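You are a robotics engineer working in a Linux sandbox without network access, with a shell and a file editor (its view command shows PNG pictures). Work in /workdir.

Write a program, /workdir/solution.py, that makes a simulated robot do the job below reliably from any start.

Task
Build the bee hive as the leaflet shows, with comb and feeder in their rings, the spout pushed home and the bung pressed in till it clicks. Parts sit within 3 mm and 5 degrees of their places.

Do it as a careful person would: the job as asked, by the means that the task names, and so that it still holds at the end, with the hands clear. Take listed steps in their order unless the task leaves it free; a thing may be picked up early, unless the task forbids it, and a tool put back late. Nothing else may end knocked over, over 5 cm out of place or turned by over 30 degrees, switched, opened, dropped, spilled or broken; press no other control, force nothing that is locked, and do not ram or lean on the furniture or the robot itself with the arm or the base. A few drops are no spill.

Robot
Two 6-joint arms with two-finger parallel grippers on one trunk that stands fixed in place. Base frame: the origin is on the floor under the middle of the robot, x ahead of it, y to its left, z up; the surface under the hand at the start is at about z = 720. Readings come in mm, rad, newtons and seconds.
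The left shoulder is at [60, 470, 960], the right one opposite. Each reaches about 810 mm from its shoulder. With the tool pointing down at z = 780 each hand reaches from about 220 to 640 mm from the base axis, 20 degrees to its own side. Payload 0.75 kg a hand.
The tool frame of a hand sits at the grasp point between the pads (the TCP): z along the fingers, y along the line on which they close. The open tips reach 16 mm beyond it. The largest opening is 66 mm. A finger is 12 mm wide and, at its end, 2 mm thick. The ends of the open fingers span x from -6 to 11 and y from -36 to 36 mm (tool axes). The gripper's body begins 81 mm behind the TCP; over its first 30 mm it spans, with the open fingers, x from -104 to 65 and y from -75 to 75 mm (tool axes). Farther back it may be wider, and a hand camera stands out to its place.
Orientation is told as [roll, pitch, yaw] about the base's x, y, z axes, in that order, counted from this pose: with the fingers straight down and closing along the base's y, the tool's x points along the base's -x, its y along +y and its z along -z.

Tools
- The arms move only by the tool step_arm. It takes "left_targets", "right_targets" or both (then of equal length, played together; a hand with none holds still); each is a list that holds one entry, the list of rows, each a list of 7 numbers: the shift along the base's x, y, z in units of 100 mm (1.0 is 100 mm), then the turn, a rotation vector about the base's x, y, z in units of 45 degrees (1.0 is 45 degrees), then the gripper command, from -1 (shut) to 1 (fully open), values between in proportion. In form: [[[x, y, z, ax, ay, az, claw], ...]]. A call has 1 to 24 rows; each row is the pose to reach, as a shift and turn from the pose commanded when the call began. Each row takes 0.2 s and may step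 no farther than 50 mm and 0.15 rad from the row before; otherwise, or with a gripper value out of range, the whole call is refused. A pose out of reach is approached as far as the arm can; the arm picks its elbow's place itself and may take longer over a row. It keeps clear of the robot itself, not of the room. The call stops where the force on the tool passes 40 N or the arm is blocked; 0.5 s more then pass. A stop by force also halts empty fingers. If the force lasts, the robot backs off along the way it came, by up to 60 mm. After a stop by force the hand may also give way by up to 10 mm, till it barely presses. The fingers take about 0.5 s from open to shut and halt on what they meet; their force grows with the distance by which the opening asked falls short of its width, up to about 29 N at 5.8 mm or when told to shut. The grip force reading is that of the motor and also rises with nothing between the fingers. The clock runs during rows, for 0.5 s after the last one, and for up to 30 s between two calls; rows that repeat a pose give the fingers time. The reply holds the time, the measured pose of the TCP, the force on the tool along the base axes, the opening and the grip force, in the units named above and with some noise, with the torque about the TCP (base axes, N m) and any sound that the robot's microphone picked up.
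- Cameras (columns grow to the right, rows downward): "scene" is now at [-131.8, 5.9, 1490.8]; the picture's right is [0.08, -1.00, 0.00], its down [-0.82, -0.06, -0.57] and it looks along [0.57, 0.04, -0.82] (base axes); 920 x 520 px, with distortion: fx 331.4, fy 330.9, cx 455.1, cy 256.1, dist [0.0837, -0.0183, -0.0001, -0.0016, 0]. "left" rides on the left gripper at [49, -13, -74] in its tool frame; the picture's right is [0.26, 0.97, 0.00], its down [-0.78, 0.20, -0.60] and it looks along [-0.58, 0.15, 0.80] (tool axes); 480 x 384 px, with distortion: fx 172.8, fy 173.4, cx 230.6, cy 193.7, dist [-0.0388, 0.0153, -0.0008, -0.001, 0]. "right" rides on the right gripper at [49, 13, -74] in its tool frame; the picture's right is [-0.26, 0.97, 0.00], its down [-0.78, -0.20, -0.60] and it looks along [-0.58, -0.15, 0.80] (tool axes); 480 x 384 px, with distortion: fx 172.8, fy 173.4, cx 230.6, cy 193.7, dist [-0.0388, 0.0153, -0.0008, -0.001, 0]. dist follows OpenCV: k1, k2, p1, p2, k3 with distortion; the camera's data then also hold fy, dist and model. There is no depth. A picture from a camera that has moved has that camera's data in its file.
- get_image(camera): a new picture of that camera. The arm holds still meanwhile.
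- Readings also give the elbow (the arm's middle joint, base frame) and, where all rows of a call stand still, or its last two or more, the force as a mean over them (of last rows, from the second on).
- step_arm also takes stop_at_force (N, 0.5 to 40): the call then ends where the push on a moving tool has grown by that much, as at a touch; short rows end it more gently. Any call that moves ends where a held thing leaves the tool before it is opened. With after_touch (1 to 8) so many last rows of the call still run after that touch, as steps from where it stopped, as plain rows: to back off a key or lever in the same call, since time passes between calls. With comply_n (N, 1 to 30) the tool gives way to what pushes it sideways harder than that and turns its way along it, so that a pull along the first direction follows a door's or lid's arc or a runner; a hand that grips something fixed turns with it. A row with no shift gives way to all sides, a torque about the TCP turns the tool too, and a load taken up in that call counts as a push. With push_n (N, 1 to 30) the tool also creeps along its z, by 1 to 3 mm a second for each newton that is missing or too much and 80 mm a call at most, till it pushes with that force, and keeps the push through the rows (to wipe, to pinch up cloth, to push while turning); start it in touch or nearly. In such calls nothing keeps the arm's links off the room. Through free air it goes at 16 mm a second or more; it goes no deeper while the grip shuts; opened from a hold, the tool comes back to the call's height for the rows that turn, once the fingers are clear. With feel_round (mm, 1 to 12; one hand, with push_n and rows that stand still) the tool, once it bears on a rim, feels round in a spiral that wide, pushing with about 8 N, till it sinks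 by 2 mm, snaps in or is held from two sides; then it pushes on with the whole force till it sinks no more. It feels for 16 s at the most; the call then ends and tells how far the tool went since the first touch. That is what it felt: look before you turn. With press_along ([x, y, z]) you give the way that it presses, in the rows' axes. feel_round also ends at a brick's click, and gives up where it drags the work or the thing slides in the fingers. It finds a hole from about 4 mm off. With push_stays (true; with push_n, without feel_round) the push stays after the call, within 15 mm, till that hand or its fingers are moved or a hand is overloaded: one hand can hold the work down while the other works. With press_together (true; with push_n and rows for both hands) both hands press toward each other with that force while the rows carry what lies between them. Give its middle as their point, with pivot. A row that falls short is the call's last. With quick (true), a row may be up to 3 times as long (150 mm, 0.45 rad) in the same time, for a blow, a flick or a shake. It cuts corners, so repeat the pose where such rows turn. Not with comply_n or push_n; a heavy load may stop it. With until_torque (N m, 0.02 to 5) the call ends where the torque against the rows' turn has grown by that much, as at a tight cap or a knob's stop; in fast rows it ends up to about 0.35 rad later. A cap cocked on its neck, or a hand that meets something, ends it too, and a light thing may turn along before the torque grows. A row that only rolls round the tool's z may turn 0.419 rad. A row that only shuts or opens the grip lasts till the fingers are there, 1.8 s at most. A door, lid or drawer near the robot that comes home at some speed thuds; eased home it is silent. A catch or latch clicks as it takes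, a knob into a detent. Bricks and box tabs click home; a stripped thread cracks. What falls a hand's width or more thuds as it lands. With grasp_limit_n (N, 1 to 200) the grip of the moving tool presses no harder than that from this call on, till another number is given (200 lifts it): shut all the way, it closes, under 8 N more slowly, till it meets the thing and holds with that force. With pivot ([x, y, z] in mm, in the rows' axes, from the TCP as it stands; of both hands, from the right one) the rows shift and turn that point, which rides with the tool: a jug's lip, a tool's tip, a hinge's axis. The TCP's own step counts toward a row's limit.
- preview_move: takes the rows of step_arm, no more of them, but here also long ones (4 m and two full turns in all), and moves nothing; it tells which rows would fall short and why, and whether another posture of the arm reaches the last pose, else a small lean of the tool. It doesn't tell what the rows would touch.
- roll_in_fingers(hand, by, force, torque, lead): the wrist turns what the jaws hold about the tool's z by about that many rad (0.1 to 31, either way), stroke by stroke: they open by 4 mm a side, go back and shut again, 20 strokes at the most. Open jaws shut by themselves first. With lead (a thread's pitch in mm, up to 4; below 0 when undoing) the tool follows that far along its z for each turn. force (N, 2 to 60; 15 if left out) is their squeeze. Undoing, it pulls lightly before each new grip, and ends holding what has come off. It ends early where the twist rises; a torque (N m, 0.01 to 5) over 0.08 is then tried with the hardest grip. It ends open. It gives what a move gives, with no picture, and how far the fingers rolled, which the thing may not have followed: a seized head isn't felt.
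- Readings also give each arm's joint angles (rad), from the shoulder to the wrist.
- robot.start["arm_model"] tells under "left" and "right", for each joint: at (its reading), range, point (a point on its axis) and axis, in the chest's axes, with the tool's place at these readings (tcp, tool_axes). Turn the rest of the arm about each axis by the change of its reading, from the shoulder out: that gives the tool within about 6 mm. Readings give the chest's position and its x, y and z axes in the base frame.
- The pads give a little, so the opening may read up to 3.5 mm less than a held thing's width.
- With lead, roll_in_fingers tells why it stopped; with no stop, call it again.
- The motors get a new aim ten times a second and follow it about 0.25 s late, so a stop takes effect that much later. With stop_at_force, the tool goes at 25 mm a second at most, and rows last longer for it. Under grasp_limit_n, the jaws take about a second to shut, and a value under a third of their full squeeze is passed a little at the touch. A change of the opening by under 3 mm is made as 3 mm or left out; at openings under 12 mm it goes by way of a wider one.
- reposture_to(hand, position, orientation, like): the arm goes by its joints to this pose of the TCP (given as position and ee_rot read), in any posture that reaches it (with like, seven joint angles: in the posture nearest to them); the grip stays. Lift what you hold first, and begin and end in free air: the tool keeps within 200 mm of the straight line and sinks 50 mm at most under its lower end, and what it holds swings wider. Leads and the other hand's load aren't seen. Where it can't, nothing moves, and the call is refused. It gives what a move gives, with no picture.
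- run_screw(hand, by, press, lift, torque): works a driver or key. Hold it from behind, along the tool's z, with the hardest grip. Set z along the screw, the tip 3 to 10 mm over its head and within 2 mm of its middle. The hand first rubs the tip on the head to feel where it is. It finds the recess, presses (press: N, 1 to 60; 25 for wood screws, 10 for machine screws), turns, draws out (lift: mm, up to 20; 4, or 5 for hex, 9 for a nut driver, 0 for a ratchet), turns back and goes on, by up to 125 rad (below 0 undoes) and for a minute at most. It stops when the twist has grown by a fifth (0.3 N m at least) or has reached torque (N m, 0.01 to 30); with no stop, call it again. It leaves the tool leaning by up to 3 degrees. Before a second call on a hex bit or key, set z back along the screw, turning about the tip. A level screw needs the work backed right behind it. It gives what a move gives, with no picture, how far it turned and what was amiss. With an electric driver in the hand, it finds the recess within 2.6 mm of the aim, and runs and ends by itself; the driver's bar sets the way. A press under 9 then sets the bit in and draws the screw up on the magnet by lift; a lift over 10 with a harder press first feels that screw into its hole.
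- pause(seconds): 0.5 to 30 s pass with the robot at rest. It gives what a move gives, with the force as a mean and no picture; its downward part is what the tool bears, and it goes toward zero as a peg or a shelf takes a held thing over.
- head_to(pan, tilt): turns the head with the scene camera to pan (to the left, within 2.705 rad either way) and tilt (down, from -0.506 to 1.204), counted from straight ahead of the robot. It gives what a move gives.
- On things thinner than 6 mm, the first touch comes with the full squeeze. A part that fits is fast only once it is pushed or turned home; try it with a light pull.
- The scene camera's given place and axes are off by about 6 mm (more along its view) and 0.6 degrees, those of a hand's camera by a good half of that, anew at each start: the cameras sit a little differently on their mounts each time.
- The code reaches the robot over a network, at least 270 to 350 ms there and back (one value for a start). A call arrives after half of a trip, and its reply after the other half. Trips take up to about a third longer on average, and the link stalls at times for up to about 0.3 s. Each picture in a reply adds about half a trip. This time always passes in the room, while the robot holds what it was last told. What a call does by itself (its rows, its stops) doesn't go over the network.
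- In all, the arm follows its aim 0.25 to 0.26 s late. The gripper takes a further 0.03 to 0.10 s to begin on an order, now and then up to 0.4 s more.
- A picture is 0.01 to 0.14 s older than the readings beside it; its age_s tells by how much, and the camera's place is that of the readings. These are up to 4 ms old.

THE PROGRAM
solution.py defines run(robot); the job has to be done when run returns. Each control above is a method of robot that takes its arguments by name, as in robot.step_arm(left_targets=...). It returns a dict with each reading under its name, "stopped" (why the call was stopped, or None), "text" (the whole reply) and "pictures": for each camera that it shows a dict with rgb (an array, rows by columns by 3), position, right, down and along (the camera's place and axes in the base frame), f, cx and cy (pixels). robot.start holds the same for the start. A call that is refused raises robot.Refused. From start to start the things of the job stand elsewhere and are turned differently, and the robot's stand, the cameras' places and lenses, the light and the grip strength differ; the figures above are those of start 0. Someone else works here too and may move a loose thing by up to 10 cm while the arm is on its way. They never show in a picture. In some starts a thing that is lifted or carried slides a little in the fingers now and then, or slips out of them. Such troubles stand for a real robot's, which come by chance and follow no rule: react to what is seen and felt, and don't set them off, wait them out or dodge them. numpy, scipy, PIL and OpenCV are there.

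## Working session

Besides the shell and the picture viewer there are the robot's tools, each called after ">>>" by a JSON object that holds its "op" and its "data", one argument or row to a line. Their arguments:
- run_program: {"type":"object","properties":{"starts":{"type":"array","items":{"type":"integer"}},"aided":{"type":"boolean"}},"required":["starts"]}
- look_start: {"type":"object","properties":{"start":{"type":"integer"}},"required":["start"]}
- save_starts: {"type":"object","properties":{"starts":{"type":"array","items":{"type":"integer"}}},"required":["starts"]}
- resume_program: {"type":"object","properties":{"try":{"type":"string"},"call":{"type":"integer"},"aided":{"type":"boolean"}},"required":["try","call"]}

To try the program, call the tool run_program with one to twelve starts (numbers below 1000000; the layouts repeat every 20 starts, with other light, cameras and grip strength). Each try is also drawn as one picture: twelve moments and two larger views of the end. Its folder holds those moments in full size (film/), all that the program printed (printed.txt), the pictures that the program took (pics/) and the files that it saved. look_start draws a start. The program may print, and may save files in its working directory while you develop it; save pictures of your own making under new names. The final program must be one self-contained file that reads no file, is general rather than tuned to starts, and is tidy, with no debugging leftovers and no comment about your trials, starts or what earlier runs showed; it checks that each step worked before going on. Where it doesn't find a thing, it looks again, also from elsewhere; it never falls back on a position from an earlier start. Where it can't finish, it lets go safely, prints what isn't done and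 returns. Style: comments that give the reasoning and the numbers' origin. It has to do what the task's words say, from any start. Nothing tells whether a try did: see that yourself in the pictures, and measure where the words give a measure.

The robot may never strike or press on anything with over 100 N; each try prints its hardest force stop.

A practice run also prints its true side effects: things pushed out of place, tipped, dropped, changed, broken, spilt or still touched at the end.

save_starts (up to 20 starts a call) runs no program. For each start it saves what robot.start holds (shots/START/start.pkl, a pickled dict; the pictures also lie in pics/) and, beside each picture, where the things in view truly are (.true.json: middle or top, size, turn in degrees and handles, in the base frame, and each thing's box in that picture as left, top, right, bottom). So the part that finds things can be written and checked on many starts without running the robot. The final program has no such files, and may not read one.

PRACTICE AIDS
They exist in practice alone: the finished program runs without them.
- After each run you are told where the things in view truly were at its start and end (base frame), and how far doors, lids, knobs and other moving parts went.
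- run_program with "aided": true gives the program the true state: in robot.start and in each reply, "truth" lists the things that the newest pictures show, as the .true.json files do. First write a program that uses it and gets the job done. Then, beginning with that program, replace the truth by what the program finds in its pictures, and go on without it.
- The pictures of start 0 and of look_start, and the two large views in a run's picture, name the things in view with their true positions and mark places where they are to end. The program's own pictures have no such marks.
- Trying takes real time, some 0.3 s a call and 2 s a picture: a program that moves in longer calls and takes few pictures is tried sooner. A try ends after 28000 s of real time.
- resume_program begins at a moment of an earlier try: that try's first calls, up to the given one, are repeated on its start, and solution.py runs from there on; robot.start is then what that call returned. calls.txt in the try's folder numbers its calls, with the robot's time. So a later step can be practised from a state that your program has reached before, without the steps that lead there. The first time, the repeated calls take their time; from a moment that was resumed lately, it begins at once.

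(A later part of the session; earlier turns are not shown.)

```bash
cd /workdir/dev; cat built.py | head -8; ls /workdir/runs/062_start459/pics/*left.png | xargs -n1 basename | tr '\n' ' '; echo; python3 r8.py 135 138 141 144 2>&1 | grep -v track
```

```text
"""Builds the bee hive of the leaflet with two soft arms and three cameras.

The arms' readings are off by millimetres and degrees, while the pegs and holes
leave about a millimetre. So the program keeps one running estimate (a Kalman
filter) of the arms' errors, the cameras' mounts and every part's pose, and
feeds it by fitting the parts' known edges to the pictures. One hand carries a
part while the other hand's camera watches the joint from the side.

000_left.png 002_left.png 010_left.png 013_left.png 016_left.png 019_left.png 022_left.png 024_left.png 118_left.png 129_left.png 132_left.png 136_left.png 140_left.png 144_left.png 147_left.png 149_left.png 152_left.png 156_left.png 158_left.png 162_left.png 165_left.png 169_left.png 172_left.png 174_left.png 177_left.png 180_left.png 183_left.png 186_left.png 189_left.png 191_left.png 194_left.png 197_left.png 199_left.png 201_left.png 204_left.png 216_left.png 223_left.png 226_left.png 229_left.png 231_left.png 234_left.png 237_left.png 239_left.png 242_left.png 244_left.png 248_left.png 250_left.png 252_left.png 256_left.png 259_left.png 273_left.png 275_left.png 278_left.png 281_left.png 284_left.png 286_left.png 288_left.png 290_left.png 293_left.png 296_left.png 298_left.png 301_left.png 304_left.png 306_left.png 311_left.png 315_left.png 322_left.png 
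[586.47 312.44 728.  ] [array([ 484.69, -312.22,  720.  ]), array([477.32, 263.31, 719.99])] [547.19 178.32 728.  ]
129 True [578.47 295.26 817.18] [0.02 0.98 0.21]
Traceback (most recent call last):
  File "/workdir/dev/r8.py", line 18, in <module>
    p=load(n); print(n,j.spot(p,'comb',True),w.pose('comb')[:3,3].round(1),w.pose('comb')[:3,2],'score %.2f'%w.score(p,'comb'))
  File "/workdir/dev/r8.py", line 5, in load
    d=json.load(open(f[:-4]+'.json')); p=Picture(cam,dict(d,rgb=cv2.imread(f)[:,:,::-1])); p.prepare(j.casts[cam])
                ~~~~^^^^^^^^^^^^^^^^
FileNotFoundError: [Errno 2] No such file or directory: '/workdir/runs/062_start459/pics/135_left.json'
```

```bash
cd /workdir/dev; sed -n 1,12p lib.py; echo BEFORE; python3 r8.py 132 136 140 144 147 149 152 156 2>&1 | grep -v track; python3 t.py; echo AFTER;  python3 r8.py 132 136 140 144 147 149 152 156 2>&1 | grep -v track
```

```text
import glob,pickle,json,os,sys,time
src=''.join(open(f).read() for f in sorted(glob.glob('/workdir/src/[a-z]_*.py')))
open('/workdir/dev/built.py','w').write(src)
from built import *
from show import grid as montage
np.set_printoptions(precision=2,suppress=True,linewidth=170)
NAMES={'hive lid':'lid','blue brood frame':'blue frame','green riser frame':'green frame','yellow honey frame':'first yellow frame','hive floor':'floor','brood board':'first board','honey board':'second board','wax comb':'comb','orange feeder':'feeder','entrance spout':'spout','cork bung':'bung'}
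def true_poses(things):
    out={}
    for t in things:
        n=NAMES.get(t['name'])
        if n is None: continue
BEFORE
[586.47 312.44 728.  ] [array([ 484.69, -312.22,  720.  ]), array([477.32, 263.31, 719.99])] [547.19 178.32 728.  ]
129 True [578.47 295.26 817.18] [0.02 0.98 0.21]
132 True [590.2 316.3 755.6] [ 0.35 -0.31 -0.89] score 0.55
136 True [593.  314.3 747.1] [ 0.22 -0.42 -0.88] score 0.61
140 True [588.9 311.4 728. ] [0. 0. 1.] score 0.56
144 True [580.9 305.1 748.4] [ 0.56 -0.   -0.83] score 0.67
147 True [588.9 315.5 752.1] [ 0.45 -0.05 -0.89] score 0.64
149 True [586.8 313.  750.3] [ 0.37 -0.28 -0.88] score 0.60
152 True [588.2 304.3 728. ] [0. 0. 1.] score 0.64
156 True [584.1 304.4 750.5] [ 0.36  0.49 -0.79] score 0.63
AFTER
[586.47 312.44 728.  ] [array([ 484.69, -312.22,  720.  ]), array([477.32, 263.31, 719.99])] [547.19 178.32 728.  ]
129 True [578.47 295.26 817.18] [0.02 0.98 0.21]
132 True [593.7 305.1 728.9] [-0.    0.1   0.99] score 0.46
136 True [593.9 311.1 728. ] [0. 0. 1.] score 0.55
140 True [589.  311.3 728. ] [0. 0. 1.] score 0.57
144 True [587.8 306.8 728. ] [0. 0. 1.] score 0.53
147 True [595.2 312.6 728. ] [0. 0. 1.] score 0.55
149 True [592.1 309.8 728. ] [0. 0. 1.] score 0.52
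152 True [588.7 303.6 728. ] [0. 0. 1.] score 0.64
156 True [589.3 307.7 728. ] [0. 0. 1.] score 0.55
```

```bash
cd /workdir/dev; sed -n 12,80p lib.py; cat show.py | head -40; ls /workdir/runs/062_start459 /workdir/runs/063_start459
```

```text
        if n is None: continue
        if n in out: n='second yellow frame'
        T=pose(p=t['centre'])@turn(Z,t['yaw'])
        if n=='spout': T=T@turn(X,90)@turn(Z,90)@shift(0,0,-22)
        else: T=T@shift(0,15 if n=='floor' else 0,-t['size'][2]/2)
        out[n]=T
    return out
def shot(s):
    st=pickle.load(open(f'/workdir/shots/{s}/start.pkl','rb'))
    return st,true_poses(json.load(open(f'/workdir/shots/{s}/pics/000_scene.true.json'))['things'])
def overlay(pic,items,s=2,im=None):
    im=cv2.resize(pic.rgb[:,:,::-1].astype(np.uint8),None,fx=s,fy=s,interpolation=cv2.INTER_CUBIC) if im is None else im
    for sight,T in items:
        for u in pic.pixels(apply(T,sight.edges(T)[0][:,:3])): cv2.circle(im,tuple(int(round(a*8)) for a in (u+.5)*s-.5),6,(0,255,0),-1,cv2.LINE_AA,3)
    return im
def read_pose(rep,side):
    r,p,y=rep[side+'_ee_rot']; return pose(rot(Z*y)@rot(Y*p)@rot(X*r),rep[side+'_position'])@DOWN
def world_of(st):
    w=World()
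    for side in SIDES:
        T=read_pose(st,side); w.read(side,inverse(side,T)); w.opening[side]=st[side+'_opening']
        w.put(side+' camera',side,inv(T)@Picture(side,st['pictures'][side]).told,spread(3,.35))
    return w
class Run:
    def __init__(s,run):
        s.dir=sorted(glob.glob(f'/workdir/runs/{run}*'))[0]; s.log=pickle.load(open(s.dir+'/log.pkl','rb'))
        calls=[e for e in s.log if e['kind']=='call' and 'pic' in e]
        files=[f for f in sorted(glob.glob(s.dir+'/pics/*.png'),key=lambda f:int(os.path.basename(f).split('_')[0])) if not os.path.basename(f).startswith('000_')]
        files=files[len(files)-len(calls):]
        s.pics={e['n']:(e,f) for e,f in zip(calls,files)}
        s.tracks=[e for e in s.log if e['kind']=='track']
    def pic(s,n):
        e,f=s.pics[n]; p=Picture(e['kw']['camera'],dict(e['pic'],rgb=cv2.imread(f)[:,:,::-1])); n0=min(k for k,(e2,_) in s.pics.items() if e2['kw']['camera']==p.camera); p.prepare(None if n==n0 else s.pic(n0).cast); return p
    def world(s,e):
        w=World(); w.__dict__=pickle.loads(e['world']); return w
def crop(im,uv,s,size=400):
    c=(uv.min(0)+uv.max(0))/2*s; h=max((uv.max(0)-uv.min(0)).max()*s*.6,70)
    M=np.array([[size/2/h,0,size/2-c[0]*size/2/h],[0,size/2/h,size/2-c[1]*size/2/h]])
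    return cv2.warpAffine(im,M,(size,size),flags=cv2.INTER_AREA)
def job_at(run,step,k=0):
    R=Run(run); e=[e for e in R.log if e['kind']=='state' and e['step']==step][k]
    d=pickle.loads(e['state']); j=Job.__new__(Job); w=World(); w.__dict__=d.pop('world'); j.__dict__.update(d); j.world=w; j.shunned=[]; j.barred=[]; j.__dict__.setdefault('casts',{}); j.__dict__.setdefault('handled',set(j.source)); return j
import pickle,cv2,numpy as np,sys
def load(run):
    import glob
    return pickle.load(open(glob.glob(f'/workdir/runs/{run}*/log.pkl')[0],'rb'))
def grid(ims,cols,out='/workdir/dev/v.png'):
    h=max(i.shape[0] for i in ims); w=max(i.shape[1] for i in ims)
    ims=[cv2.copyMakeBorder(i,0,h-i.shape[0],0,w-i.shape[1],0) for i in ims]
    while len(ims)%cols: ims.append(np.zeros_like(ims[0]))
    cv2.imwrite(out,np.vstack([np.hstack(ims[k:k+cols]) for k in range(0,len(ims),cols)]))
def crop(e,cx,cy,r,s,flip=True,ry=None):
    im=np.ascontiguousarray(e['pic']['rgb'][:,:,::-1]); ry=ry or r
    M=np.array([[s,0,(r-cx)*s],[0,s,(ry-cy)*s]],float)
    o=cv2.warpAffine(im,M,(int(2*r*s),int(2*ry*s)),flags=cv2.INTER_LANCZOS4)
    if flip: o=cv2.rotate(o,cv2.ROTATE_180)
    o=o.copy(); cv2.putText(o,str(e['tag']),(5,18),0,.55,(255,255,0),1)
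    return o
/workdir/runs/062_start459:
calls.txt
film
film.png
pics
printed.txt
solution.py

/workdir/runs/063_start459:
calls.txt
film
film.png
log.pkl
notes.txt
pics
printed.txt
solution.py
```

```bash
cd /workdir/dev; cat > r9.py <<'EOF'
from r8 import *
ims=[]
w.__dict__=copy.deepcopy(base)
for n in (118,129,132,136,140,144,147,152):
    if n==132: j.mistrust('comb'); j.handled.add('comb')
    p=load(n); ok=j.spot(p,'comb',True)
    s=w.sight(p,'comb'); T=w.relative('left camera','comb')[0]
    uv=p.pixels(apply(T,SHAPES['comb'].edges[:,:3]))
    im=crop(overlay(p,[(s,T)],3),uv,3,360); raw=crop(overlay(p,[],3),uv,3,360)
    cv2.putText(im,f'{n} {ok} {w.pose("comb")[:3,3].round()}',(4,16),0,.5,(255,255,255),1); ims+= [raw,im]
montage(ims,4)
EOF
python3 r9.py
```

```text
(no output)
```

View /workdir/dev/v.png

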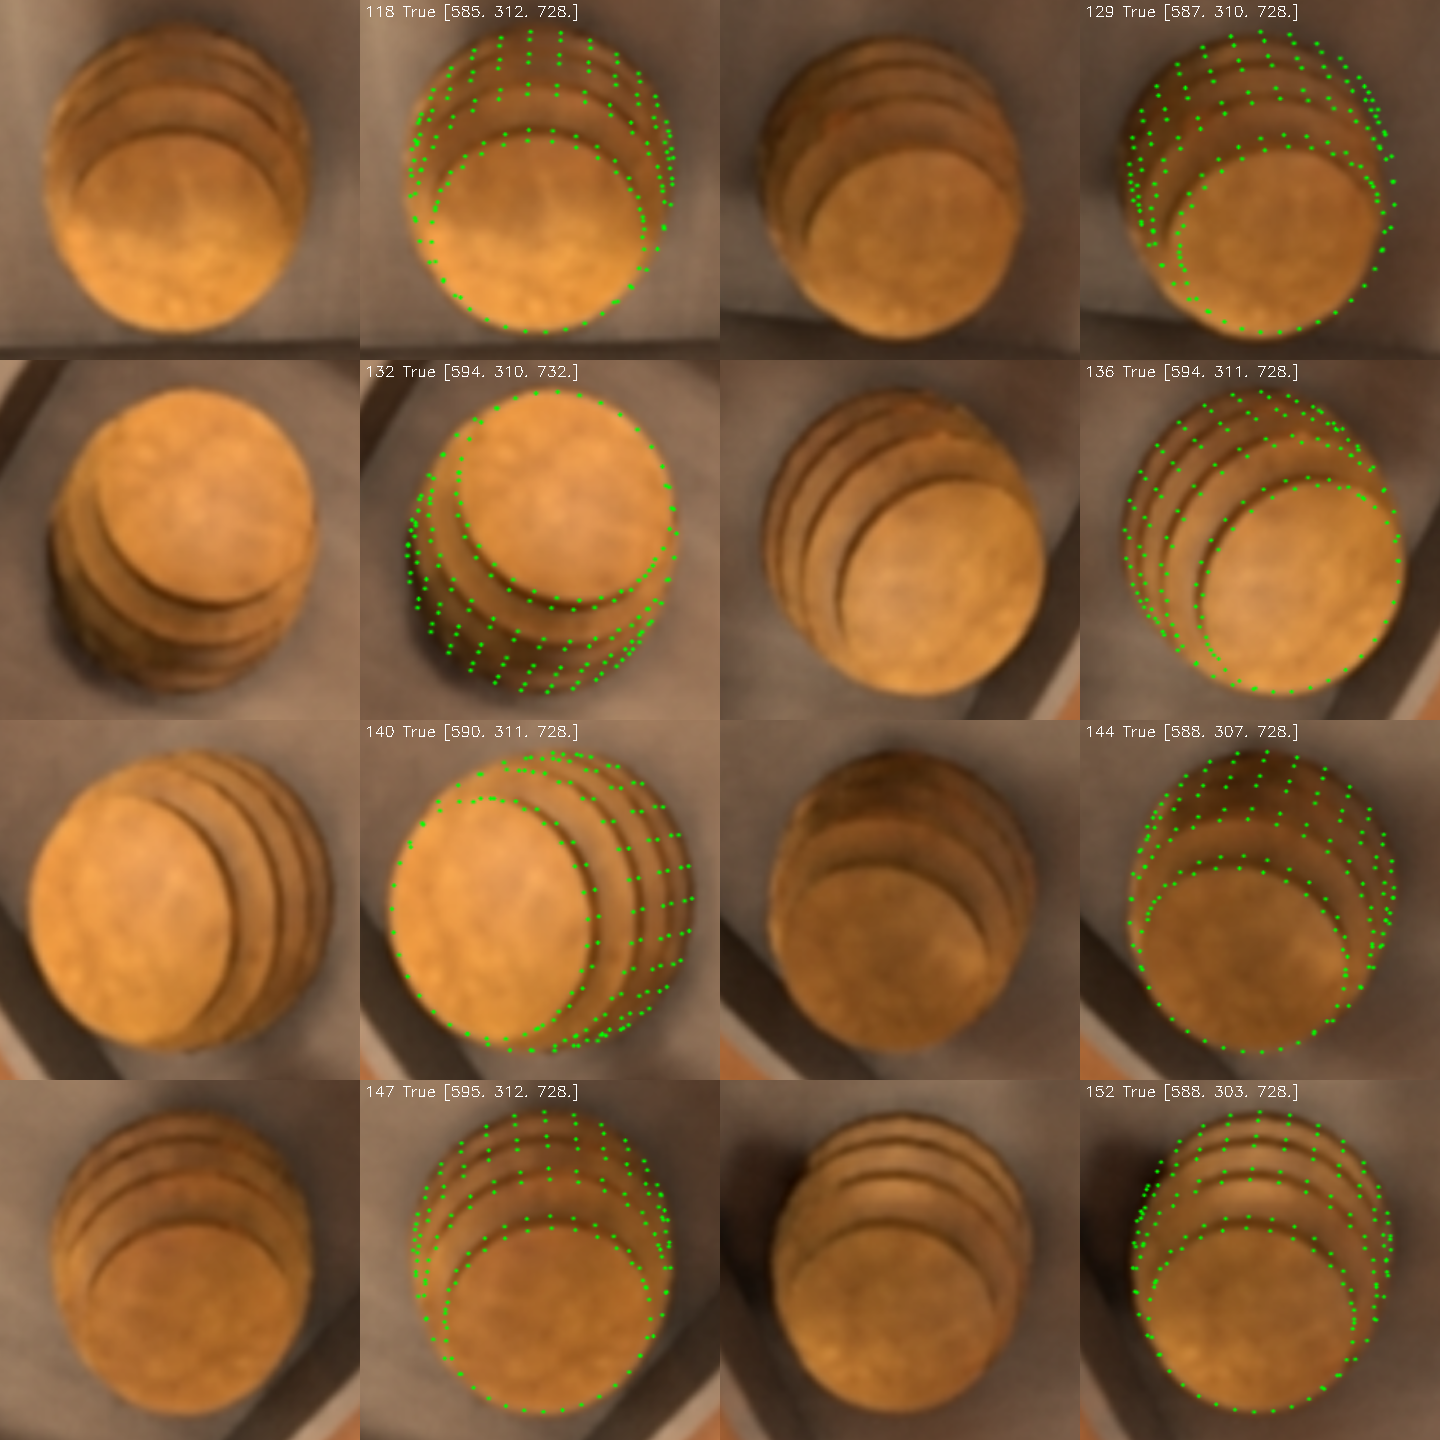

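```bash
cd /workdir/dev; sed -n 117,131p /workdir/runs/062_start459/calls.txt | cut -c1-200; cat drops.py | head -60; cat mock.sh; ls *.py | tr '\n' ' '
```

```text
117 317.1 s step_arm
118 317.4 s get_image
119 327.3 s step_arm
120 327.6 s get_image
121 339.8 s step_arm
122 340.3 s get_image
123 350.1 s step_arm
124 350.7 s get_image
125 358.3 s step_arm
126 358.7 s get_image
127 369.0 s step_arm
128 369.4 s get_image
129 380.9 s step_arm
130 383.1 s step_arm
131 383.5 s get_image


# ======== practice only: opens the fingers in mid-carry, once for each listed part
DROP = ['comb', 'spout', 'feeder', 'bung', 'flat', 'flat']
DROPPED = set(); RNG = []
class Fumble:
    def __init__(s, rig, robot, side, k): s.rig, s.robot, s.side, s.k = rig, robot, side, k
    def step_arm(s, **kw):
        key = s.side + '_targets'; rows = [list(r) for r in kw[key][0]][:s.k + 2]
        for r in rows[-2:]: r[6] = 2 * min(s.rig.world.opening[s.side] + 25, 66) / 66 - 1
        rows.append(rows[-1]); s.robot.step_arm(**{key: [rows]})
        rep = dict(s.robot.step_arm(**{key: [[[0, 0, 0, 0, 0, 0, -1]] * 3]})); rep['stopped'] = 'injected drop'; note('INJECT', s.rig.held(s.side), s.k)
        return rep
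_travel0 = Rig.travel
def _travel(self, side, goal, opening=None):
    if not RNG:
        RNG.append(np.random.default_rng(int(abs(self.robot.start['left_position'][0]) * 10)))
        flats = list(RNG[0].permutation([n for n in SEATS if not SHAPES[n].round]))
        DROP[:] = [flats.pop() if n == 'flat' else n for n in DROP]
    self.inject = self.held(side) in DROP and self.held(side) not in DROPPED
    try: return _travel0(self, side, goal, opening)
    finally: self.inject = False
Rig.travel = _travel
_command0 = Rig.command
def _command(self, side, commands, hold=0, **options):
    if getattr(self, 'inject', False) and len(commands) > 8:
        self.inject = False; DROPPED.add(self.held(side)); robot = self.robot
        self.robot = Fumble(self, robot, side, int(RNG[0].integers(5, min(len(commands) - 1, 11))))
        try: return _command0(self, side, commands, hold, **options)
        finally: self.robot = robot
    return _command0(self, side, commands, hold, **options)
Rig.command = _command
export OMP_NUM_THREADS=1 OPENBLAS_NUM_THREADS=1; python3 mock.py 0 1 2 3 4 5 6 7 8 9 > o1 2>&1 & sleep 1; python3 mock.py 10 11 12 13 14 15 16 17 18 19 > o2 2>&1; wait; cat o1 o2
all.py bot.py built.py c1.py c2.py cov.py cov2.py d1.py d10.py d2.py d3.py d4.py d5.py d6.py d7.py d8.py d9.py drops.py e1.py e2.py e3.py ed.py f1.py f2.py f3.py f4.py final_040.py final_043.py final_046.py fs.py g1.py g2.py g3.py g4.py g5.py g6.py g7.py h1.py h2.py h3.py h4.py k1.py k10.py k11.py k12.py k13.py k14.py k15.py k16.py k17.py k18.py k19.py k2.py k20.py k21.py k22.py k23.py k24.py k25.py k26.py k27.py k28.py k29.py k3.py k30.py k31.py k32.py k33.py k34.py k35.py k36.py k37.py k38.py k39.py k4.py k40.py k41.py k42.py k43.py k44.py k45.py k46.py k47.py k48.py k49.py k5.py k50.py k51.py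 k52.py k53.py k54.py k55.py k55h.py k56.py k57.py k58.py k59.py k6.py k60.py k61.py k62.py k63.py k7.py k8.py k9.py kin.py lib.py m1.py m10.py m11.py m12.py m13.py m2.py m3.py m4.py m5.py m6.py m7.py m8.py m9.py mk.py mock.py mont.py p2.py p3.py p4.py p5.py p6.py p7.py p8.py p9.py plot.py probe_lib.py r1.py r2.py r3.py r4.py r5.py r6.py r7.py r8.py r9.py rp.py rq.py s1.py s2.py s3.py show.py t.py t1.py t2.py t3.py vis0.py wrap.py x1.py x2.py x3.py x4.py x5.py 
```

```bash
cd /workdir/dev; cat wrap.py; grep -l "look_for" *.py | tr '\n' ' '
```

```text
# ======== development wrapper
import sys, pickle, time, traceback, base64, zlib
np.set_printoptions(precision=2, suppress=True, linewidth=200)
LOG = []; NOTE = []; CALLS = [CALL0]
def note(*a):
    NOTE.append('[%d] ' % CALLS[0] + ' '.join(('%.2f' % x) if isinstance(x, float) else str(x) for x in a))
class Tap:
    def __init__(s, r): s.r = r; s.start = r.start; s.Refused = r.Refused
    def __getattr__(s, k):
        f = getattr(s.r, k)
        def g(**kw):
            rep = f(**kw); CALLS[0] += 1
            LOG.append(dict(kind='call', n=CALLS[0], f=k, kw=kw, rep={a: b for a, b in rep.items() if a != 'pictures'}))
            if k == 'get_image': LOG[-1]['pic'] = {a: b for a, b in rep['pictures'][kw['camera']].items() if a != 'rgb'}
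            for l in rep['text'].split('\n'):
                if any(w in l.lower() for w in ('sound', 'click', 'thud', 'heard', 'microph')): note('SOUND', l[:200])
            if rep.get('stopped'): note('STOPPED', rep['stopped'])
            return rep
        return g
def _spy(cls, name, after):
    f = getattr(cls, name)
    def g(self, *a, **k):
        r = f(self, *a, **k); after(self, r, *a, **k); return r
    setattr(cls, name, g)
_last = {}
_spy(Sight, 'fit', lambda s, r, *a: r[3] >= _last.get('met', 0) and _last.update(met=r[3], T=r[0], share=s.edges(r[0])[1], score=s.match(r[0], 0)[0]))
_upd = World.update
def upd(self, measure, R, gate=np.inf):
    r, H = measure(); _last['chi'] = float(r @ np.linalg.solve(H @ self.P @ H.T + R, r)); _last['r'] = r
    return _upd(self, measure, R, gate)
World.update = upd
_trk = World.track
def trk(self, pic, name, *a):
    _last.clear(); LOG.append(dict(kind='track', n=CALLS[0], name=name, cam=pic.camera, world=pickle.dumps(self.__dict__)))
    ok = _trk(self, pic, name, *a); r = _last.get('r', np.zeros(6)); LOG[-1].update(ok=ok, T=_last.get('T'))
    note('  track', pic.camera, name, 'ok' if ok else 'FAIL', 'met %.2f sc %.2f sh %.2f chi %.0f' % (_last['met'], _last['score'], _last['share'], _last.get('chi', -1)), 'r', np.round(r[:3], 1), np.round(r[3:] / DEG, 1))
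    return ok
World.track = trk
_spy(World, 'search', lambda s, r, pic, name, *a, **k: note('  search', pic.camera, name, [(round(float(x), 2), F[:3, 3].round().tolist(), round(F[2, 2])) for x, F in r[:2]]))
_spy(Rig, 'settle', lambda s, r, side, T, *a, **k: note('  settle', side, r, (s.world.pose(side)[:3, 3] - T[:3, 3]).round(1)))
_spy(Rig, 'grip', lambda s, r, side, *a, **k: note('grip', side, a, s.world.opening[side], s.reply[side + '_gripper_force']))
_spy(Rig, 'press', lambda s, r, side, T, f, *a, **k: note('  press', side, f, (s.world.pose(side) - T)[:3, 3].round(1), s.reply.get(side + '_mean force')))
_spy(Job, 'plan', lambda s, r, name, *a, **k: r and 'here' not in k and note('plan', name, r.side, float(r.cost), 'G', r.grasp[:3, 3].round(), 'z', r.grasp[:3, 2], 'goal', r.goal[:3, 3].round()))
_spy(Job, 'plan_drag', lambda s, r, *a: note('drag', r[0], 'z', r[1][:3, 2], 'to', r[2][-1][:3, 3].round(), heading(r[2][0][:3, 0]), heading(r[2][-1][:3, 0])))
_spy(Job, 'to_go', lambda s, r, name: (NOTE[-1].endswith(str(r.round(1))) or note('  to_go', name, r.round(1))))
_miss = miss
def miss(name, T, goal):
    r = _miss(name, T, goal); note('  miss', name, r[0].round(1), float(r[1])); return r
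_drv = Rig.drive
def drv(self, side, path, *a, **k):
    e = dict(kind='drive', n=CALLS[0], side=side, q0=self.world.q[side].copy(), aim0=self.aim[side].copy(), trim=self.trim[side].copy(), path=path - self.world.error(side), held=self.held(side), free=(a[0] if a else k.get('free', True)))
    try: return _drv(self, side, path, *a, **k)
    finally: e.update(q1=self.world.q[side].copy(), aim1=self.aim[side].copy()); LOG.append(e)
Rig.drive = drv
_cmd = Rig.command
def cmd(self, side, commands, *a, **k):
    e = dict(kind='cmd', n=CALLS[0], side=side, q0=self.world.q[side].copy(), aim=self.aim[side].copy(), trim=self.trim[side].copy(), commands=np.array(commands), held=self.held(side))
    try: return _cmd(self, side, commands, *a, **k)
    finally: e['q1'] = self.world.q[side].copy(); LOG.append(e)
Rig.command = cmd
_sb = Setback.__init__
def sb(self, *a): note('SETBACK', *a); Exception.__init__(self, *a)
Setback.__init__ = sb
def _guard(f):
    def g(*a, **k):
        try: return f(*a, **k)
        except Setback: raise
        except Exception: note('CRASH', traceback.format_exc()[-1200:]); raise
    return g
for _n in ('free_hands', 'overview', 'survey', 'clear_site', 'lay_floor', 'place'): setattr(Job, _n, functools.wraps(getattr(Job, _n))(_guard(getattr(Job, _n))))
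_steps = Job.steps
def steps(self):
    out = []
    for i, (nm, f) in enumerate(_steps(self)):
        def g(f=f, i=i):
            if i > LAST: raise KeyboardInterrupt
            LOG.append(dict(kind='state', n=CALLS[0], step=i, state=pickle.dumps({k: (v.__dict__ if k == 'world' else v) for k, v in self.__dict__.items() if k not in ('robot', 'reply')})))
            note('=== step', i, getattr(f, '__name__', None) or f.args, 't=%.0f cpu=%.0f' % (self.reply['t'], time.process_time())); return f()
        if i >= FIRST: out.append((nm, g))
    return out
Job.steps = steps
if STATE:
    def init(self, robot):
        d = pickle.loads(zlib.decompress(base64.b64decode(STATE))); w = World(); w.__dict__ = d.pop('world'); self.__dict__.update(d); self.world = w; self.robot = robot; self.reply = robot.start; self.__dict__.setdefault('handled', set(self.source) & set(self.fallen))
    Job.__init__ = init; Job.begin = lambda s: None
    _ov = Job.overview
    Job.overview = lambda s: _ov(s) if CALLS[0] > CALL0 else None
_run = run
def run(robot):
    t0 = time.time()
    try: _run(Tap(robot))
    except KeyboardInterrupt: pass
    except Exception: note(traceback.format_exc()[-1500:] if not isinstance(sys.exc_info()[1], Setback) else 'END ' + str(sys.exc_info()[1]))
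    open('notes.txt', 'w').write('\n'.join(NOTE) + '\n'); pickle.dump(LOG, open('log.pkl', 'wb'))
    print('real %.0f s, cpu %.0f s, calls %d' % (time.time() - t0, time.process_time(), CALLS[0]), '|', NOTE[-1][-300:])
all.py built.py final_040.py final_043.py final_046.py k35.py k36.py p7.py 
```

```bash
cd /workdir/dev; cat > r10.py <<'EOF'
"""old against new look_for on all logged searches for round parts by a hand"""
from lib import *
import re, importlib.util
old_src=open('/workdir/src_043/g_job.py').read(); i=old_src.index('    def look_for'); k=old_src.index('    def spot')
ns={}; exec('class O:\n'+old_src[i:k],globals(),ns); OLD=ns['O'].look_for
part=int(sys.argv[1]); out=[]; cases=[]
for d in sorted(glob.glob('/workdir/runs/0[3-6]*')):
    if not os.path.exists(d+'/log.pkl') or int(os.path.basename(d)[:3])<36: continue
    seen=set(); held=set()
    for l in open(d+'/notes.txt'):
        m=re.match(r'\[(\d+)\] +track \w+ (comb|feeder|bung|spout) ',l)
        m=re.match(r'\[(\d+)\] plan (comb|feeder|bung|spout)',l)
        if m: held.add(m[2])
        m=re.match(r'\[(\d+)\] +search (left|right) (comb|feeder|bung|spout) \[\(',l)
        if m and m[3] in held and (m[1],m[3]) not in seen: seen.add((m[1],m[3])); cases.append((os.path.basename(d),int(m[1]),m[2],m[3]))
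print(len(cases)); R=None
for run,n,cam,name in cases[part*len(cases)//2:(part+1)*len(cases)//2]:
    try:
        if R is None or not R.dir.endswith(run): R=Run(run)
        e=next((e for e in R.tracks if e['n']==n and e['name']==name),None)
        if e is None or n not in R.pics: continue
        p=R.pic(n); res=[]
        # one search serves both
        memo={}; s0=World.search
        def srch(s,*a):
            if 'r' not in memo: memo['r']=s0(s,*a)
            return memo['r']
        World.search=srch
        try:
          for f in (OLD,Job.look_for):
            j=Job.__new__(Job); j.world=w=R.world(e); j.handled={name}; j.fallen=set(); j.inspected=set(); j.built=[x for x in SEATS if w.parent.get(x) not in (None,*SIDES) and x!=name]
            ok=f(j,p,name,[(w.pose(name)[:3,3],60)]); res.append((ok,w.pose(name),w.score(p,name),w.sight(p,name),w.relative(cam+' camera',name)[0],np.degrees(np.arcsin(min(1,norm(w.footprint(name)[2,:2]))))))
        finally: World.search=s0
        a,b=res; dz=np.degrees(np.arccos(np.clip(a[1][:3,2]@b[1][:3,2],-1,1))); dc=norm(apply(a[1],SHAPES[name].centre)-apply(b[1],SHAPES[name].centre))
        diff=a[0]!=b[0] or dz>8 or dc>4
        print(run,n,name,a[0],b[0],'sc %.2f %.2f slant %.0f %.0f dz %.0f dc %.0f'%(a[2],b[2],a[5],b[5],dz,dc),'DIFF' if diff else '',flush=True)
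        if diff:
            uv=p.pixels(apply(a[4],SHAPES[name].edges[:,:3])); ims=[crop(overlay(p,[(r[3],r[4])],3),uv,3,240) for r in res]
            cv2.putText(ims[0],f'{run[:3]}/{run[-3:]} {n} {a[2]:.2f} {a[5]:.0f}',(2,14),0,.45,(255,255,255),1); cv2.putText(ims[1],f'new {b[0]} {b[2]:.2f} {b[5]:.0f}',(2,14),0,.45,(255,255,255),1); out+=ims
    except Exception as x: print(run,n,name,'ERR',repr(x)[:80])
pickle.dump(out,open(f'r10_{part}.pkl','wb'))
EOF
export OMP_NUM_THREADS=1 OPENBLAS_NUM_THREADS=1; (timeout 3000 python3 r10.py 0 > o1 2>&1 &) ; sleep 3; (timeout 3000 python3 r10.py 1 > o2 2>&1 &); sleep 240; cat o1 o2
```

```text
204
038_start310 300 feeder True True sc 0.57 0.57 slant 0 0 dz 0 dc 0 
038_start310 302 feeder True True sc 0.56 0.56 slant 0 0 dz 0 dc 0 
038_start312 62 feeder True True sc 0.25 0.25 slant 3 3 dz 0 dc 0 
038_start312 67 feeder True True sc 0.28 0.28 slant 1 1 dz 0 dc 0 
038_start312 75 feeder False False sc 0.25 0.25 slant 0 0 dz 0 dc 0 
038_start312 77 feeder True True sc 0.32 0.32 slant 4 4 dz 0 dc 0 
038_start312 79 feeder True True sc 0.27 0.27 slant 5 5 dz 0 dc 0 
038_start312 81 feeder False False sc 0.24 0.24 slant 0 0 dz 0 dc 0 
038_start312 89 feeder True True sc 0.20 0.20 slant 3 3 dz 0 dc 0 
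038_start312 94 feeder True True sc 0.24 0.24 slant 21 21 dz 0 dc 0 
038_start312 102 feeder True True sc 0.24 0.24 slant 9 9 dz 0 dc 0 
038_start312 110 feeder True True sc 0.31 0.31 slant 1 1 dz 0 dc 0 
038_start312 123 feeder True True sc 0.20 0.20 slant 0 0 dz 0 dc 0 
038_start312 125 feeder True True sc 0.29 0.29 slant 26 26 dz 0 dc 0 
038_start312 134 feeder False False sc 0.23 0.23 slant 0 0 dz 0 dc 0 
038_start312 136 feeder True True sc 0.29 0.29 slant 1 1 dz 0 dc 0 
038_start312 147 feeder True True sc 0.25 0.25 slant 3 3 dz 0 dc 0 
038_start312 149 feeder True True sc 0.28 0.28 slant 2 2 dz 0 dc 0 
038_start312 151 feeder False False sc 0.30 0.30 slant 0 0 dz 0 dc 0 
038_start312 159 feeder True True sc 0.20 0.20 slant 1 1 dz 0 dc 0 
038_start312 161 feeder True True sc 0.17 0.17 slant 1 1 dz 0 dc 0 
038_start312 166 feeder True True sc 0.27 0.27 slant 1 1 dz 0 dc 0 
038_start312 177 feeder True False sc 0.21 0.12 slant 20 0 dz 20 dc 5 DIFF
038_start312 180 feeder True True sc 0.36 0.36 slant 40 40 dz 0 dc 0 
038_start312 182 feeder True True sc 0.43 0.43 slant 13 13 dz 0 dc 0 
038_start312 184 feeder True True sc 0.23 0.23 slant 5 5 dz 0 dc 0 
038_start312 187 feeder False False sc 0.22 0.22 slant 0 0 dz 0 dc 0 
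038_start312 192 feeder True True sc 0.19 0.19 slant 4 4 dz 0 dc 0 
038_start312 197 feeder True True sc 0.25 0.25 slant 1 1 dz 0 dc 0 
038_start312 199 feeder False False sc 0.20 0.20 slant 0 0 dz 0 dc 0 
039_start312 60 feeder True True sc 0.43 0.43 slant 7 7 dz 0 dc 0 
039_start312 62 feeder True True sc 0.45 0.45 slant 14 14 dz 0 dc 0 
039_start312 65 feeder True True sc 0.33 0.33 slant 4 4 dz 0 dc 0 
039_start312 68 feeder True True sc 0.46 0.46 slant 1 1 dz 0 dc 0 
040_start333 37 bung False False sc 0.01 0.01 slant 0 0 dz 0 dc 0 
040_start333 41 bung True True sc 0.45 0.45 slant 1 1 dz 0 dc 0 
040_start333 43 bung True True sc 0.48 0.48 slant 2 2 dz 0 dc 0 
040_start333 409 bung True True sc 0.27 0.27 slant 1 1 dz 0 dc 0 
040_start333 411 bung True True sc 0.30 0.30 slant 4 4 dz 0 dc 0 
040_start333 416 bung True True sc 0.35 0.35 slant 2 2 dz 0 dc 0 
204
040_start333 578 bung True True sc 0.33 0.33 slant 3 3 dz 0 dc 0 
040_start333 581 bung False False sc 0.15 0.15 slant 0 0 dz 0 dc 0 
040_start333 586 bung True True sc 0.20 0.20 slant 3 3 dz 0 dc 0 
040_start333 588 bung True True sc 0.25 0.25 slant 3 3 dz 0 dc 0 
040_start341 64 comb True True sc 0.53 0.45 slant 42 0 dz 138 dc 9 DIFF
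045_start342 255 feeder True True sc 0.23 0.23 slant 3 3 dz 0 dc 0 
045_start342 259 feeder True True sc 0.72 0.72 slant 0 0 dz 0 dc 0 
045_start342 261 feeder True True sc 0.70 0.70 slant 0 0 dz 0 dc 0 
045_start345 429 bung True True sc 0.27 0.27 slant 2 2 dz 0 dc 0 
045_start345 431 bung False False sc 0.21 0.21 slant 0 0 dz 0 dc 0 
045_start345 435 bung True True sc 0.44 0.44 slant 1 1 dz 0 dc 0 
045_start345 437 bung True True sc 0.47 0.47 slant 1 1 dz 0 dc 0 
047_start371 35 feeder False False sc 0.04 0.04 slant 0 0 dz 0 dc 0 
047_start373 302 feeder True True sc 0.23 0.23 slant 1 1 dz 0 dc 0 
047_start373 304 feeder True True sc 0.42 0.42 slant 0 0 dz 0 dc 0 
047_start373 306 feeder True True sc 0.46 0.46 slant 0 0 dz 0 dc 0 
048_start384 100 comb True True sc 0.49 0.49 slant 0 0 dz 0 dc 0 
048_start384 102 comb True True sc 0.55 0.55 slant 0 0 dz 0 dc 0 
048_start384 396 bung True True sc 0.34 0.34 slant 1 1 dz 0 dc 0 
048_start384 398 bung True True sc 0.27 0.27 slant 0 0 dz 0 dc 0 
049_start395 291 feeder True True sc 0.32 0.32 slant 1 1 dz 0 dc 0 
049_start395 293 feeder True True sc 0.52 0.52 slant 1 1 dz 0 dc 0 
051_start400 275 feeder True True sc 0.47 0.47 slant 0 0 dz 0 dc 0 
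051_start408 367 bung False False sc 0.12 0.12 slant 0 0 dz 0 dc 0 
051_start408 371 bung True True sc 0.34 0.34 slant 1 1 dz 0 dc 0 
```

```bash
cd /workdir/dev; for i in $(seq 56); do pgrep -f r10.py >/dev/null || break; sleep 10; done; wc -l o1 o2; grep -h "DIFF\|ERR" o1 o2; ls r10_*.pkl
```

```text
  83 o1
  64 o2
 147 total
038_start312 177 feeder True False sc 0.21 0.12 slant 20 0 dz 20 dc 5 DIFF
040_start333 434 bung True False sc 0.17 0.16 slant 4 0 dz 4 dc 1 DIFF
040_start333 478 bung True True sc 0.34 0.28 slant 9 6 dz 3 dc 9 DIFF
040_start333 484 bung True True sc 0.30 0.23 slant 12 2 dz 95 dc 15 DIFF
040_start333 515 bung True True sc 0.32 0.31 slant 7 4 dz 2 dc 38 DIFF
040_start341 64 comb True True sc 0.53 0.45 slant 42 0 dz 138 dc 9 DIFF
051_start408 445 bung True True sc 0.34 0.27 slant 7 3 dz 3 dc 5 DIFF
052_start408 421 bung True False sc 0.20 0.28 slant 4 0 dz 8 dc 1 DIFFls: cannot access 'r10_*.pkl': No such file or directory
```

```bash
cd /workdir/dev; pkill -f r10.py; cat > t.py <<'EOF'
from ed import *
sub('g_job.py', """        board's edge. Such a pose has to fit a little better than the usual one. A round
        part that is free to lean fits nearly any blur, so in the open each degree counts against it.
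""", """        board's edge. Such a pose has to fit a little better than the usual one. Far
        askew, a round part fits its own outline upside down, so that has to fit much better.
""")
sub('g_job.py', """                    if shape.round and not world.aloft(name):
                        unlikely += norm(world.footprint(name)[2, :2]) / np.sin(10 * DEG)
                    finds.append((world.score(picture, name) - 0.05 * unlikely, world.__dict__, toppled))
""", """                    askew = shape.round and not world.aloft(name) and world.footprint(name)[2, 2] < np.cos(15 * DEG)
                    finds.append((world.score(picture, name) - 0.05 * unlikely - 0.15 * askew, world.__dict__, toppled))
""")
EOF
python3 t.py; awk 'length>120' ../src/*.py; python3 r8.py 132 136 140 144 147 149 152 156 158 162 165 2>&1 | grep -v track
sed -i "s/^print(len(cases)); R=None/cases=[c for c in cases if c[0][:3] not in ('038','039') and c[0]!='040_start333']; print(len(cases)); R=None/" r10.py
export OMP_NUM_THREADS=1 OPENBLAS_NUM_THREADS=1; (timeout 3000 python3 r10.py 0 > o1 2>&1 &) ; sleep 3; (timeout 3000 python3 r10.py 1 > o2 2>&1 &); sleep 5; for i in $(seq 45); do pgrep -f "r10.py [01]" >/dev/null || break; sleep 10; done; wc -l o1 o2; head -1 o1; grep -h "DIFF\|ERR" o1 o2
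```

```text
[586.47 312.44 728.  ] [array([ 484.69, -312.22,  720.  ]), array([477.32, 263.31, 719.99])] [547.19 178.32 728.  ]
129 True [578.47 295.26 817.18] [0.02 0.98 0.21]
132 True [592.8 311.  737.5] [0.04 0.23 0.97] score 0.49
136 True [593.9 311.  728. ] [0. 0. 1.] score 0.55
140 True [588.9 311.3 728. ] [0. 0. 1.] score 0.57
144 True [587.9 306.7 728. ] [0. 0. 1.] score 0.53
147 True [595.2 312.6 728. ] [0. 0. 1.] score 0.56
149 True [592.2 309.7 728. ] [0. 0. 1.] score 0.52
152 True [588.8 303.6 728. ] [-0.  0.  1.] score 0.64
156 True [589.3 307.7 728. ] [0. 0. 1.] score 0.56
158 True [591.8 301.3 728. ] [ 0. -0.  1.] score 0.57
162 True [595.7 312.5 728. ] [0. 0. 1.] score 0.58
165 True [592.9 309.1 728. ] [0. 0. 1.] score 0.59
  43 o1
  34 o2
  77 total
106
040_start341 64 comb True True sc 0.53 0.45 slant 42 0 dz 138 dc 9 DIFF
```

```bash
cd /workdir/dev; for i in $(seq 40); do pgrep -f "python3 r10.py" >/dev/null || break; sleep 10; done; wc -l o1 o2; grep -h "DIFF\|ERR" o1 o2; python3 - <<'EOF'
import pickle,glob
from show import grid
ims=sum((pickle.load(open(f,'rb')) for f in sorted(glob.glob('r10_*.pkl'))),[])
print(len(ims)); grid(ims,6)
EOF
```

```text
  46 o1
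  54 o2
 100 total
040_start341 64 comb True True sc 0.53 0.45 slant 42 0 dz 138 dc 9 DIFF
055_start384 394 bung True True sc 0.49 0.42 slant 16 2 dz 59 dc 12 DIFF
4
```

View /workdir/dev/v.png

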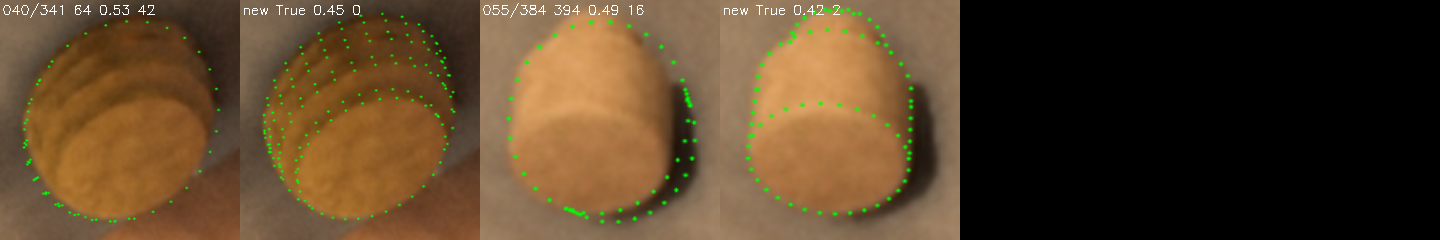

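```bash
cd /workdir/dev; (bash mock.sh > mock_out.txt 2>&1 &); grep -n "pause" /workdir/runs/062_start464/calls.txt; ls /workdir/runs/062_start464/pics/*.png | xargs -n1 basename | tr '\n' ' '; wc -l /workdir/runs/062_start464/calls.txt
```

```text
193:193 442.2 s pause
000_left.png 000_right.png 000_scene.png 002_left.png 003_right.png 007_scene.png 010_left.png 013_left.png 015_left.png 018_left.png 022_left.png 026_right.png 029_right.png 032_right.png 034_right.png 037_right.png 041_right.png 044_scene.png 047_right.png 054_right.png 057_right.png 065_right.png 071_right.png 073_right.png 081_scene.png 083_right.png 098_right.png 100_scene.png 102_left.png 108_left.png 110_right.png 113_left.png 114_right.png 116_right.png 121_right.png 124_left.png 125_right.png 129_scene.png 131_left.png 133_left.png 139_left.png 141_right.png 145_left.png 146_right.png 148_right.png 155_right.png 158_left.png 159_right.png 163_left.png 165_scene.png 167_left.png 179_left.png 184_left.png 187_right.png 189_left.png 190_right.png 192_left.png 195_right.png 212_right.png 214_right.png 217_left.png 218_right.png 222_right.png 233_scene.png 235_left.png 237_left.png 248_left.png 250_scene.png 252_left.png 254_left.png 260_left.png 262_right.png 265_left.png 266_right.png 268_right.png 271_right.png 274_left.png 275_right.png 279_scene.png 281_right.png 283_right.png 288_right.png 290_left.png 294_right.png 295_left.png 297_left.png 301_left.png 304_right.png 305_left.png 309_scene.png 311_right.png 313_right.png 318_right.png 320_left.png 322_right.png 323_left.png 325_left.png 330_left.png 333_right.png 334_left.png 337_scene.png 339_right.png 341_right.png 346_right.png 348_left.png 350_right.png 351_left.png 354_left.png 357_left.png 358_right.png 362_left.png 363_right.png 366_left.png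 367_right.png 369_left.png 370_right.png 373_right.png 374_left.png 377_scene.png 379_right.png 381_right.png 387_right.png 389_left.png 392_right.png 393_left.png 396_left.png 399_left.png 402_right.png 403_left.png 406_scene.png 408_right.png 410_right.png 416_right.png 418_left.png 420_right.png 421_left.png 423_left.png 429_left.png 432_right.png 433_left.png 436_right.png 444_right.png 400 /workdir/runs/062_start464/calls.txt
```

```bash
cd /workdir/dev; sed -n 160,200p /workdir/runs/062_start464/calls.txt | cut -c1-120; python3 - <<'EOF'
import cv2,glob
from show import grid
d='/workdir/runs/062_start464/pics/'
ims=[]
for n in ['195_right','212_right','214_right','217_left','218_right','222_right','233_scene','235_left','237_left','248_left']:
    im=cv2.imread(d+n+'.png'); im=cv2.resize(im,(480,int(480*im.shape[0]/im.shape[1]))); cv2.putText(im,n,(4,16),0,.6,(255,255,255),2); ims.append(im)
grid(ims,4)
EOF
```

```text
160 368.6 s get_image
161 370.8 s step_arm
162 376.2 s step_arm
163 376.5 s get_image
164 383.5 s step_arm
165 385.4 s step_arm
166 387.3 s step_arm
167 388.9 s step_arm
168 391.0 s step_arm
169 393.1 s step_arm
170 395.3 s step_arm
171 397.3 s step_arm
172 399.4 s step_arm
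173 401.4 s step_arm
174 403.7 s step_arm
175 409.6 s step_arm
176 411.5 s step_arm
177 413.6 s step_arm
178 414.0 s get_image
179 416.4 s step_arm
180 416.7 s get_image
181 418.9 s step_arm
182 420.9 s step_arm
183 421.4 s get_image
184 422.4 s get_image
185 427.6 s step_arm
186 430.8 s step_arm
187 431.2 s get_image
188 433.5 s step_arm
189 435.2 s step_arm
190 437.5 s step_arm
191 439.8 s step_arm
192 440.9 s step_arm
193 442.2 s pause
194 443.9 s step_arm
195 446.0 s step_arm
196 451.2 s step_arm
197 451.6 s get_image
198 457.4 s step_arm
199 457.8 s get_image
200 462.2 s step_arm
```

View /workdir/dev/v.png

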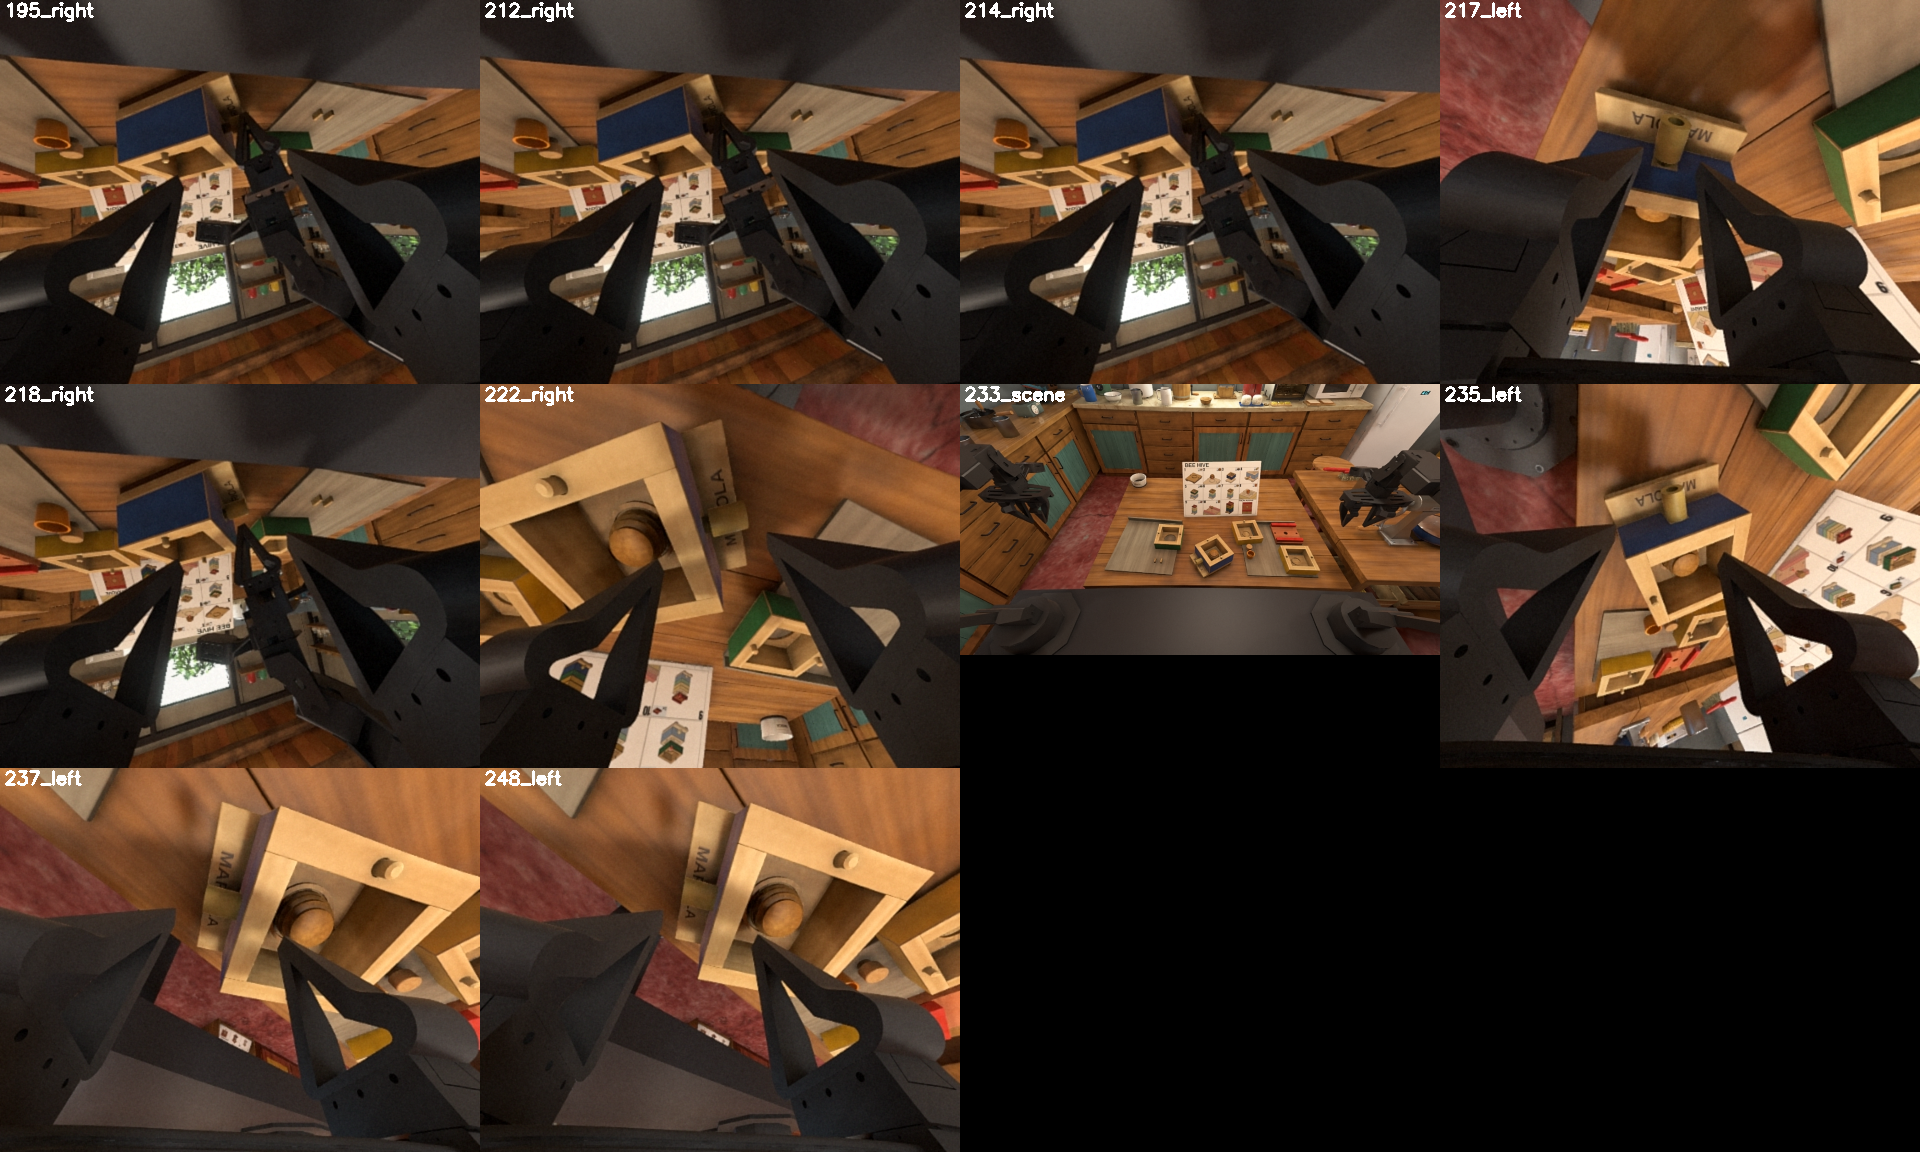

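```bash
cd /workdir/dev; for i in $(seq 55); do pgrep -f "python3 mock.py" >/dev/null || break; sleep 10; done; sleep 2; cat mock_out.txt | cut -c1-150 | tail -30; cd ..; cp -r src src_044; cat src/[a-z]_*.py > dev/final_044.py; awk 'length>120' dev/final_044.py; diff dev/final_043.py dev/final_044.py; cp dev/final_044.py solution.py; python3 -c "import ast;ast.parse(open('solution.py').read())"
```

```text
1733c1733,1734
<         board's edge. Such a pose has to fit a little better than the usual one.
---
>         board's edge. Such a pose has to fit a little better than the usual one. Far
>         askew, a round part fits its own outline upside down, so that has to fit much better.
1748c1749,1750
<                     finds.append((world.score(picture, name) - 0.05 * unlikely, world.__dict__, toppled))
---
>                     askew = shape.round and not world.aloft(name) and world.footprint(name)[2, 2] < np.cos(15 * DEG)
>                     finds.append((world.score(picture, name) - 0.05 * unlikely - 0.15 * askew, world.__dict__, toppled))
1961,1962c1963,1964
<         least, most = width - (3.5 if width < 30 else 5), 51 if name == 'comb' else width + 3
<         if not least < self.world.opening[side] < most:
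---
>         least, most = (min(width, 36), 48) if name == 'comb' else (width, width)
>         if not least - (3.5 if width < 30 else 5) < self.world.opening[side] < most + 3:
```

```bash
cd /workdir/dev; cat mock_out.txt | cut -c1-150; cat o1 o2 | cut -c1-150; pgrep -af mock
```

```text
0 cpu 29 sim 554 calls 200 pics 116 fee:l0 flo:l10 com:l0 blu:l10 spo:l10 spo:l10 back 0.92 blu:l10 gre:l0 yel:r30 yel:r30 fee:l10 lid:r30 bun:r30 lid
17690 bash mock.sh
```

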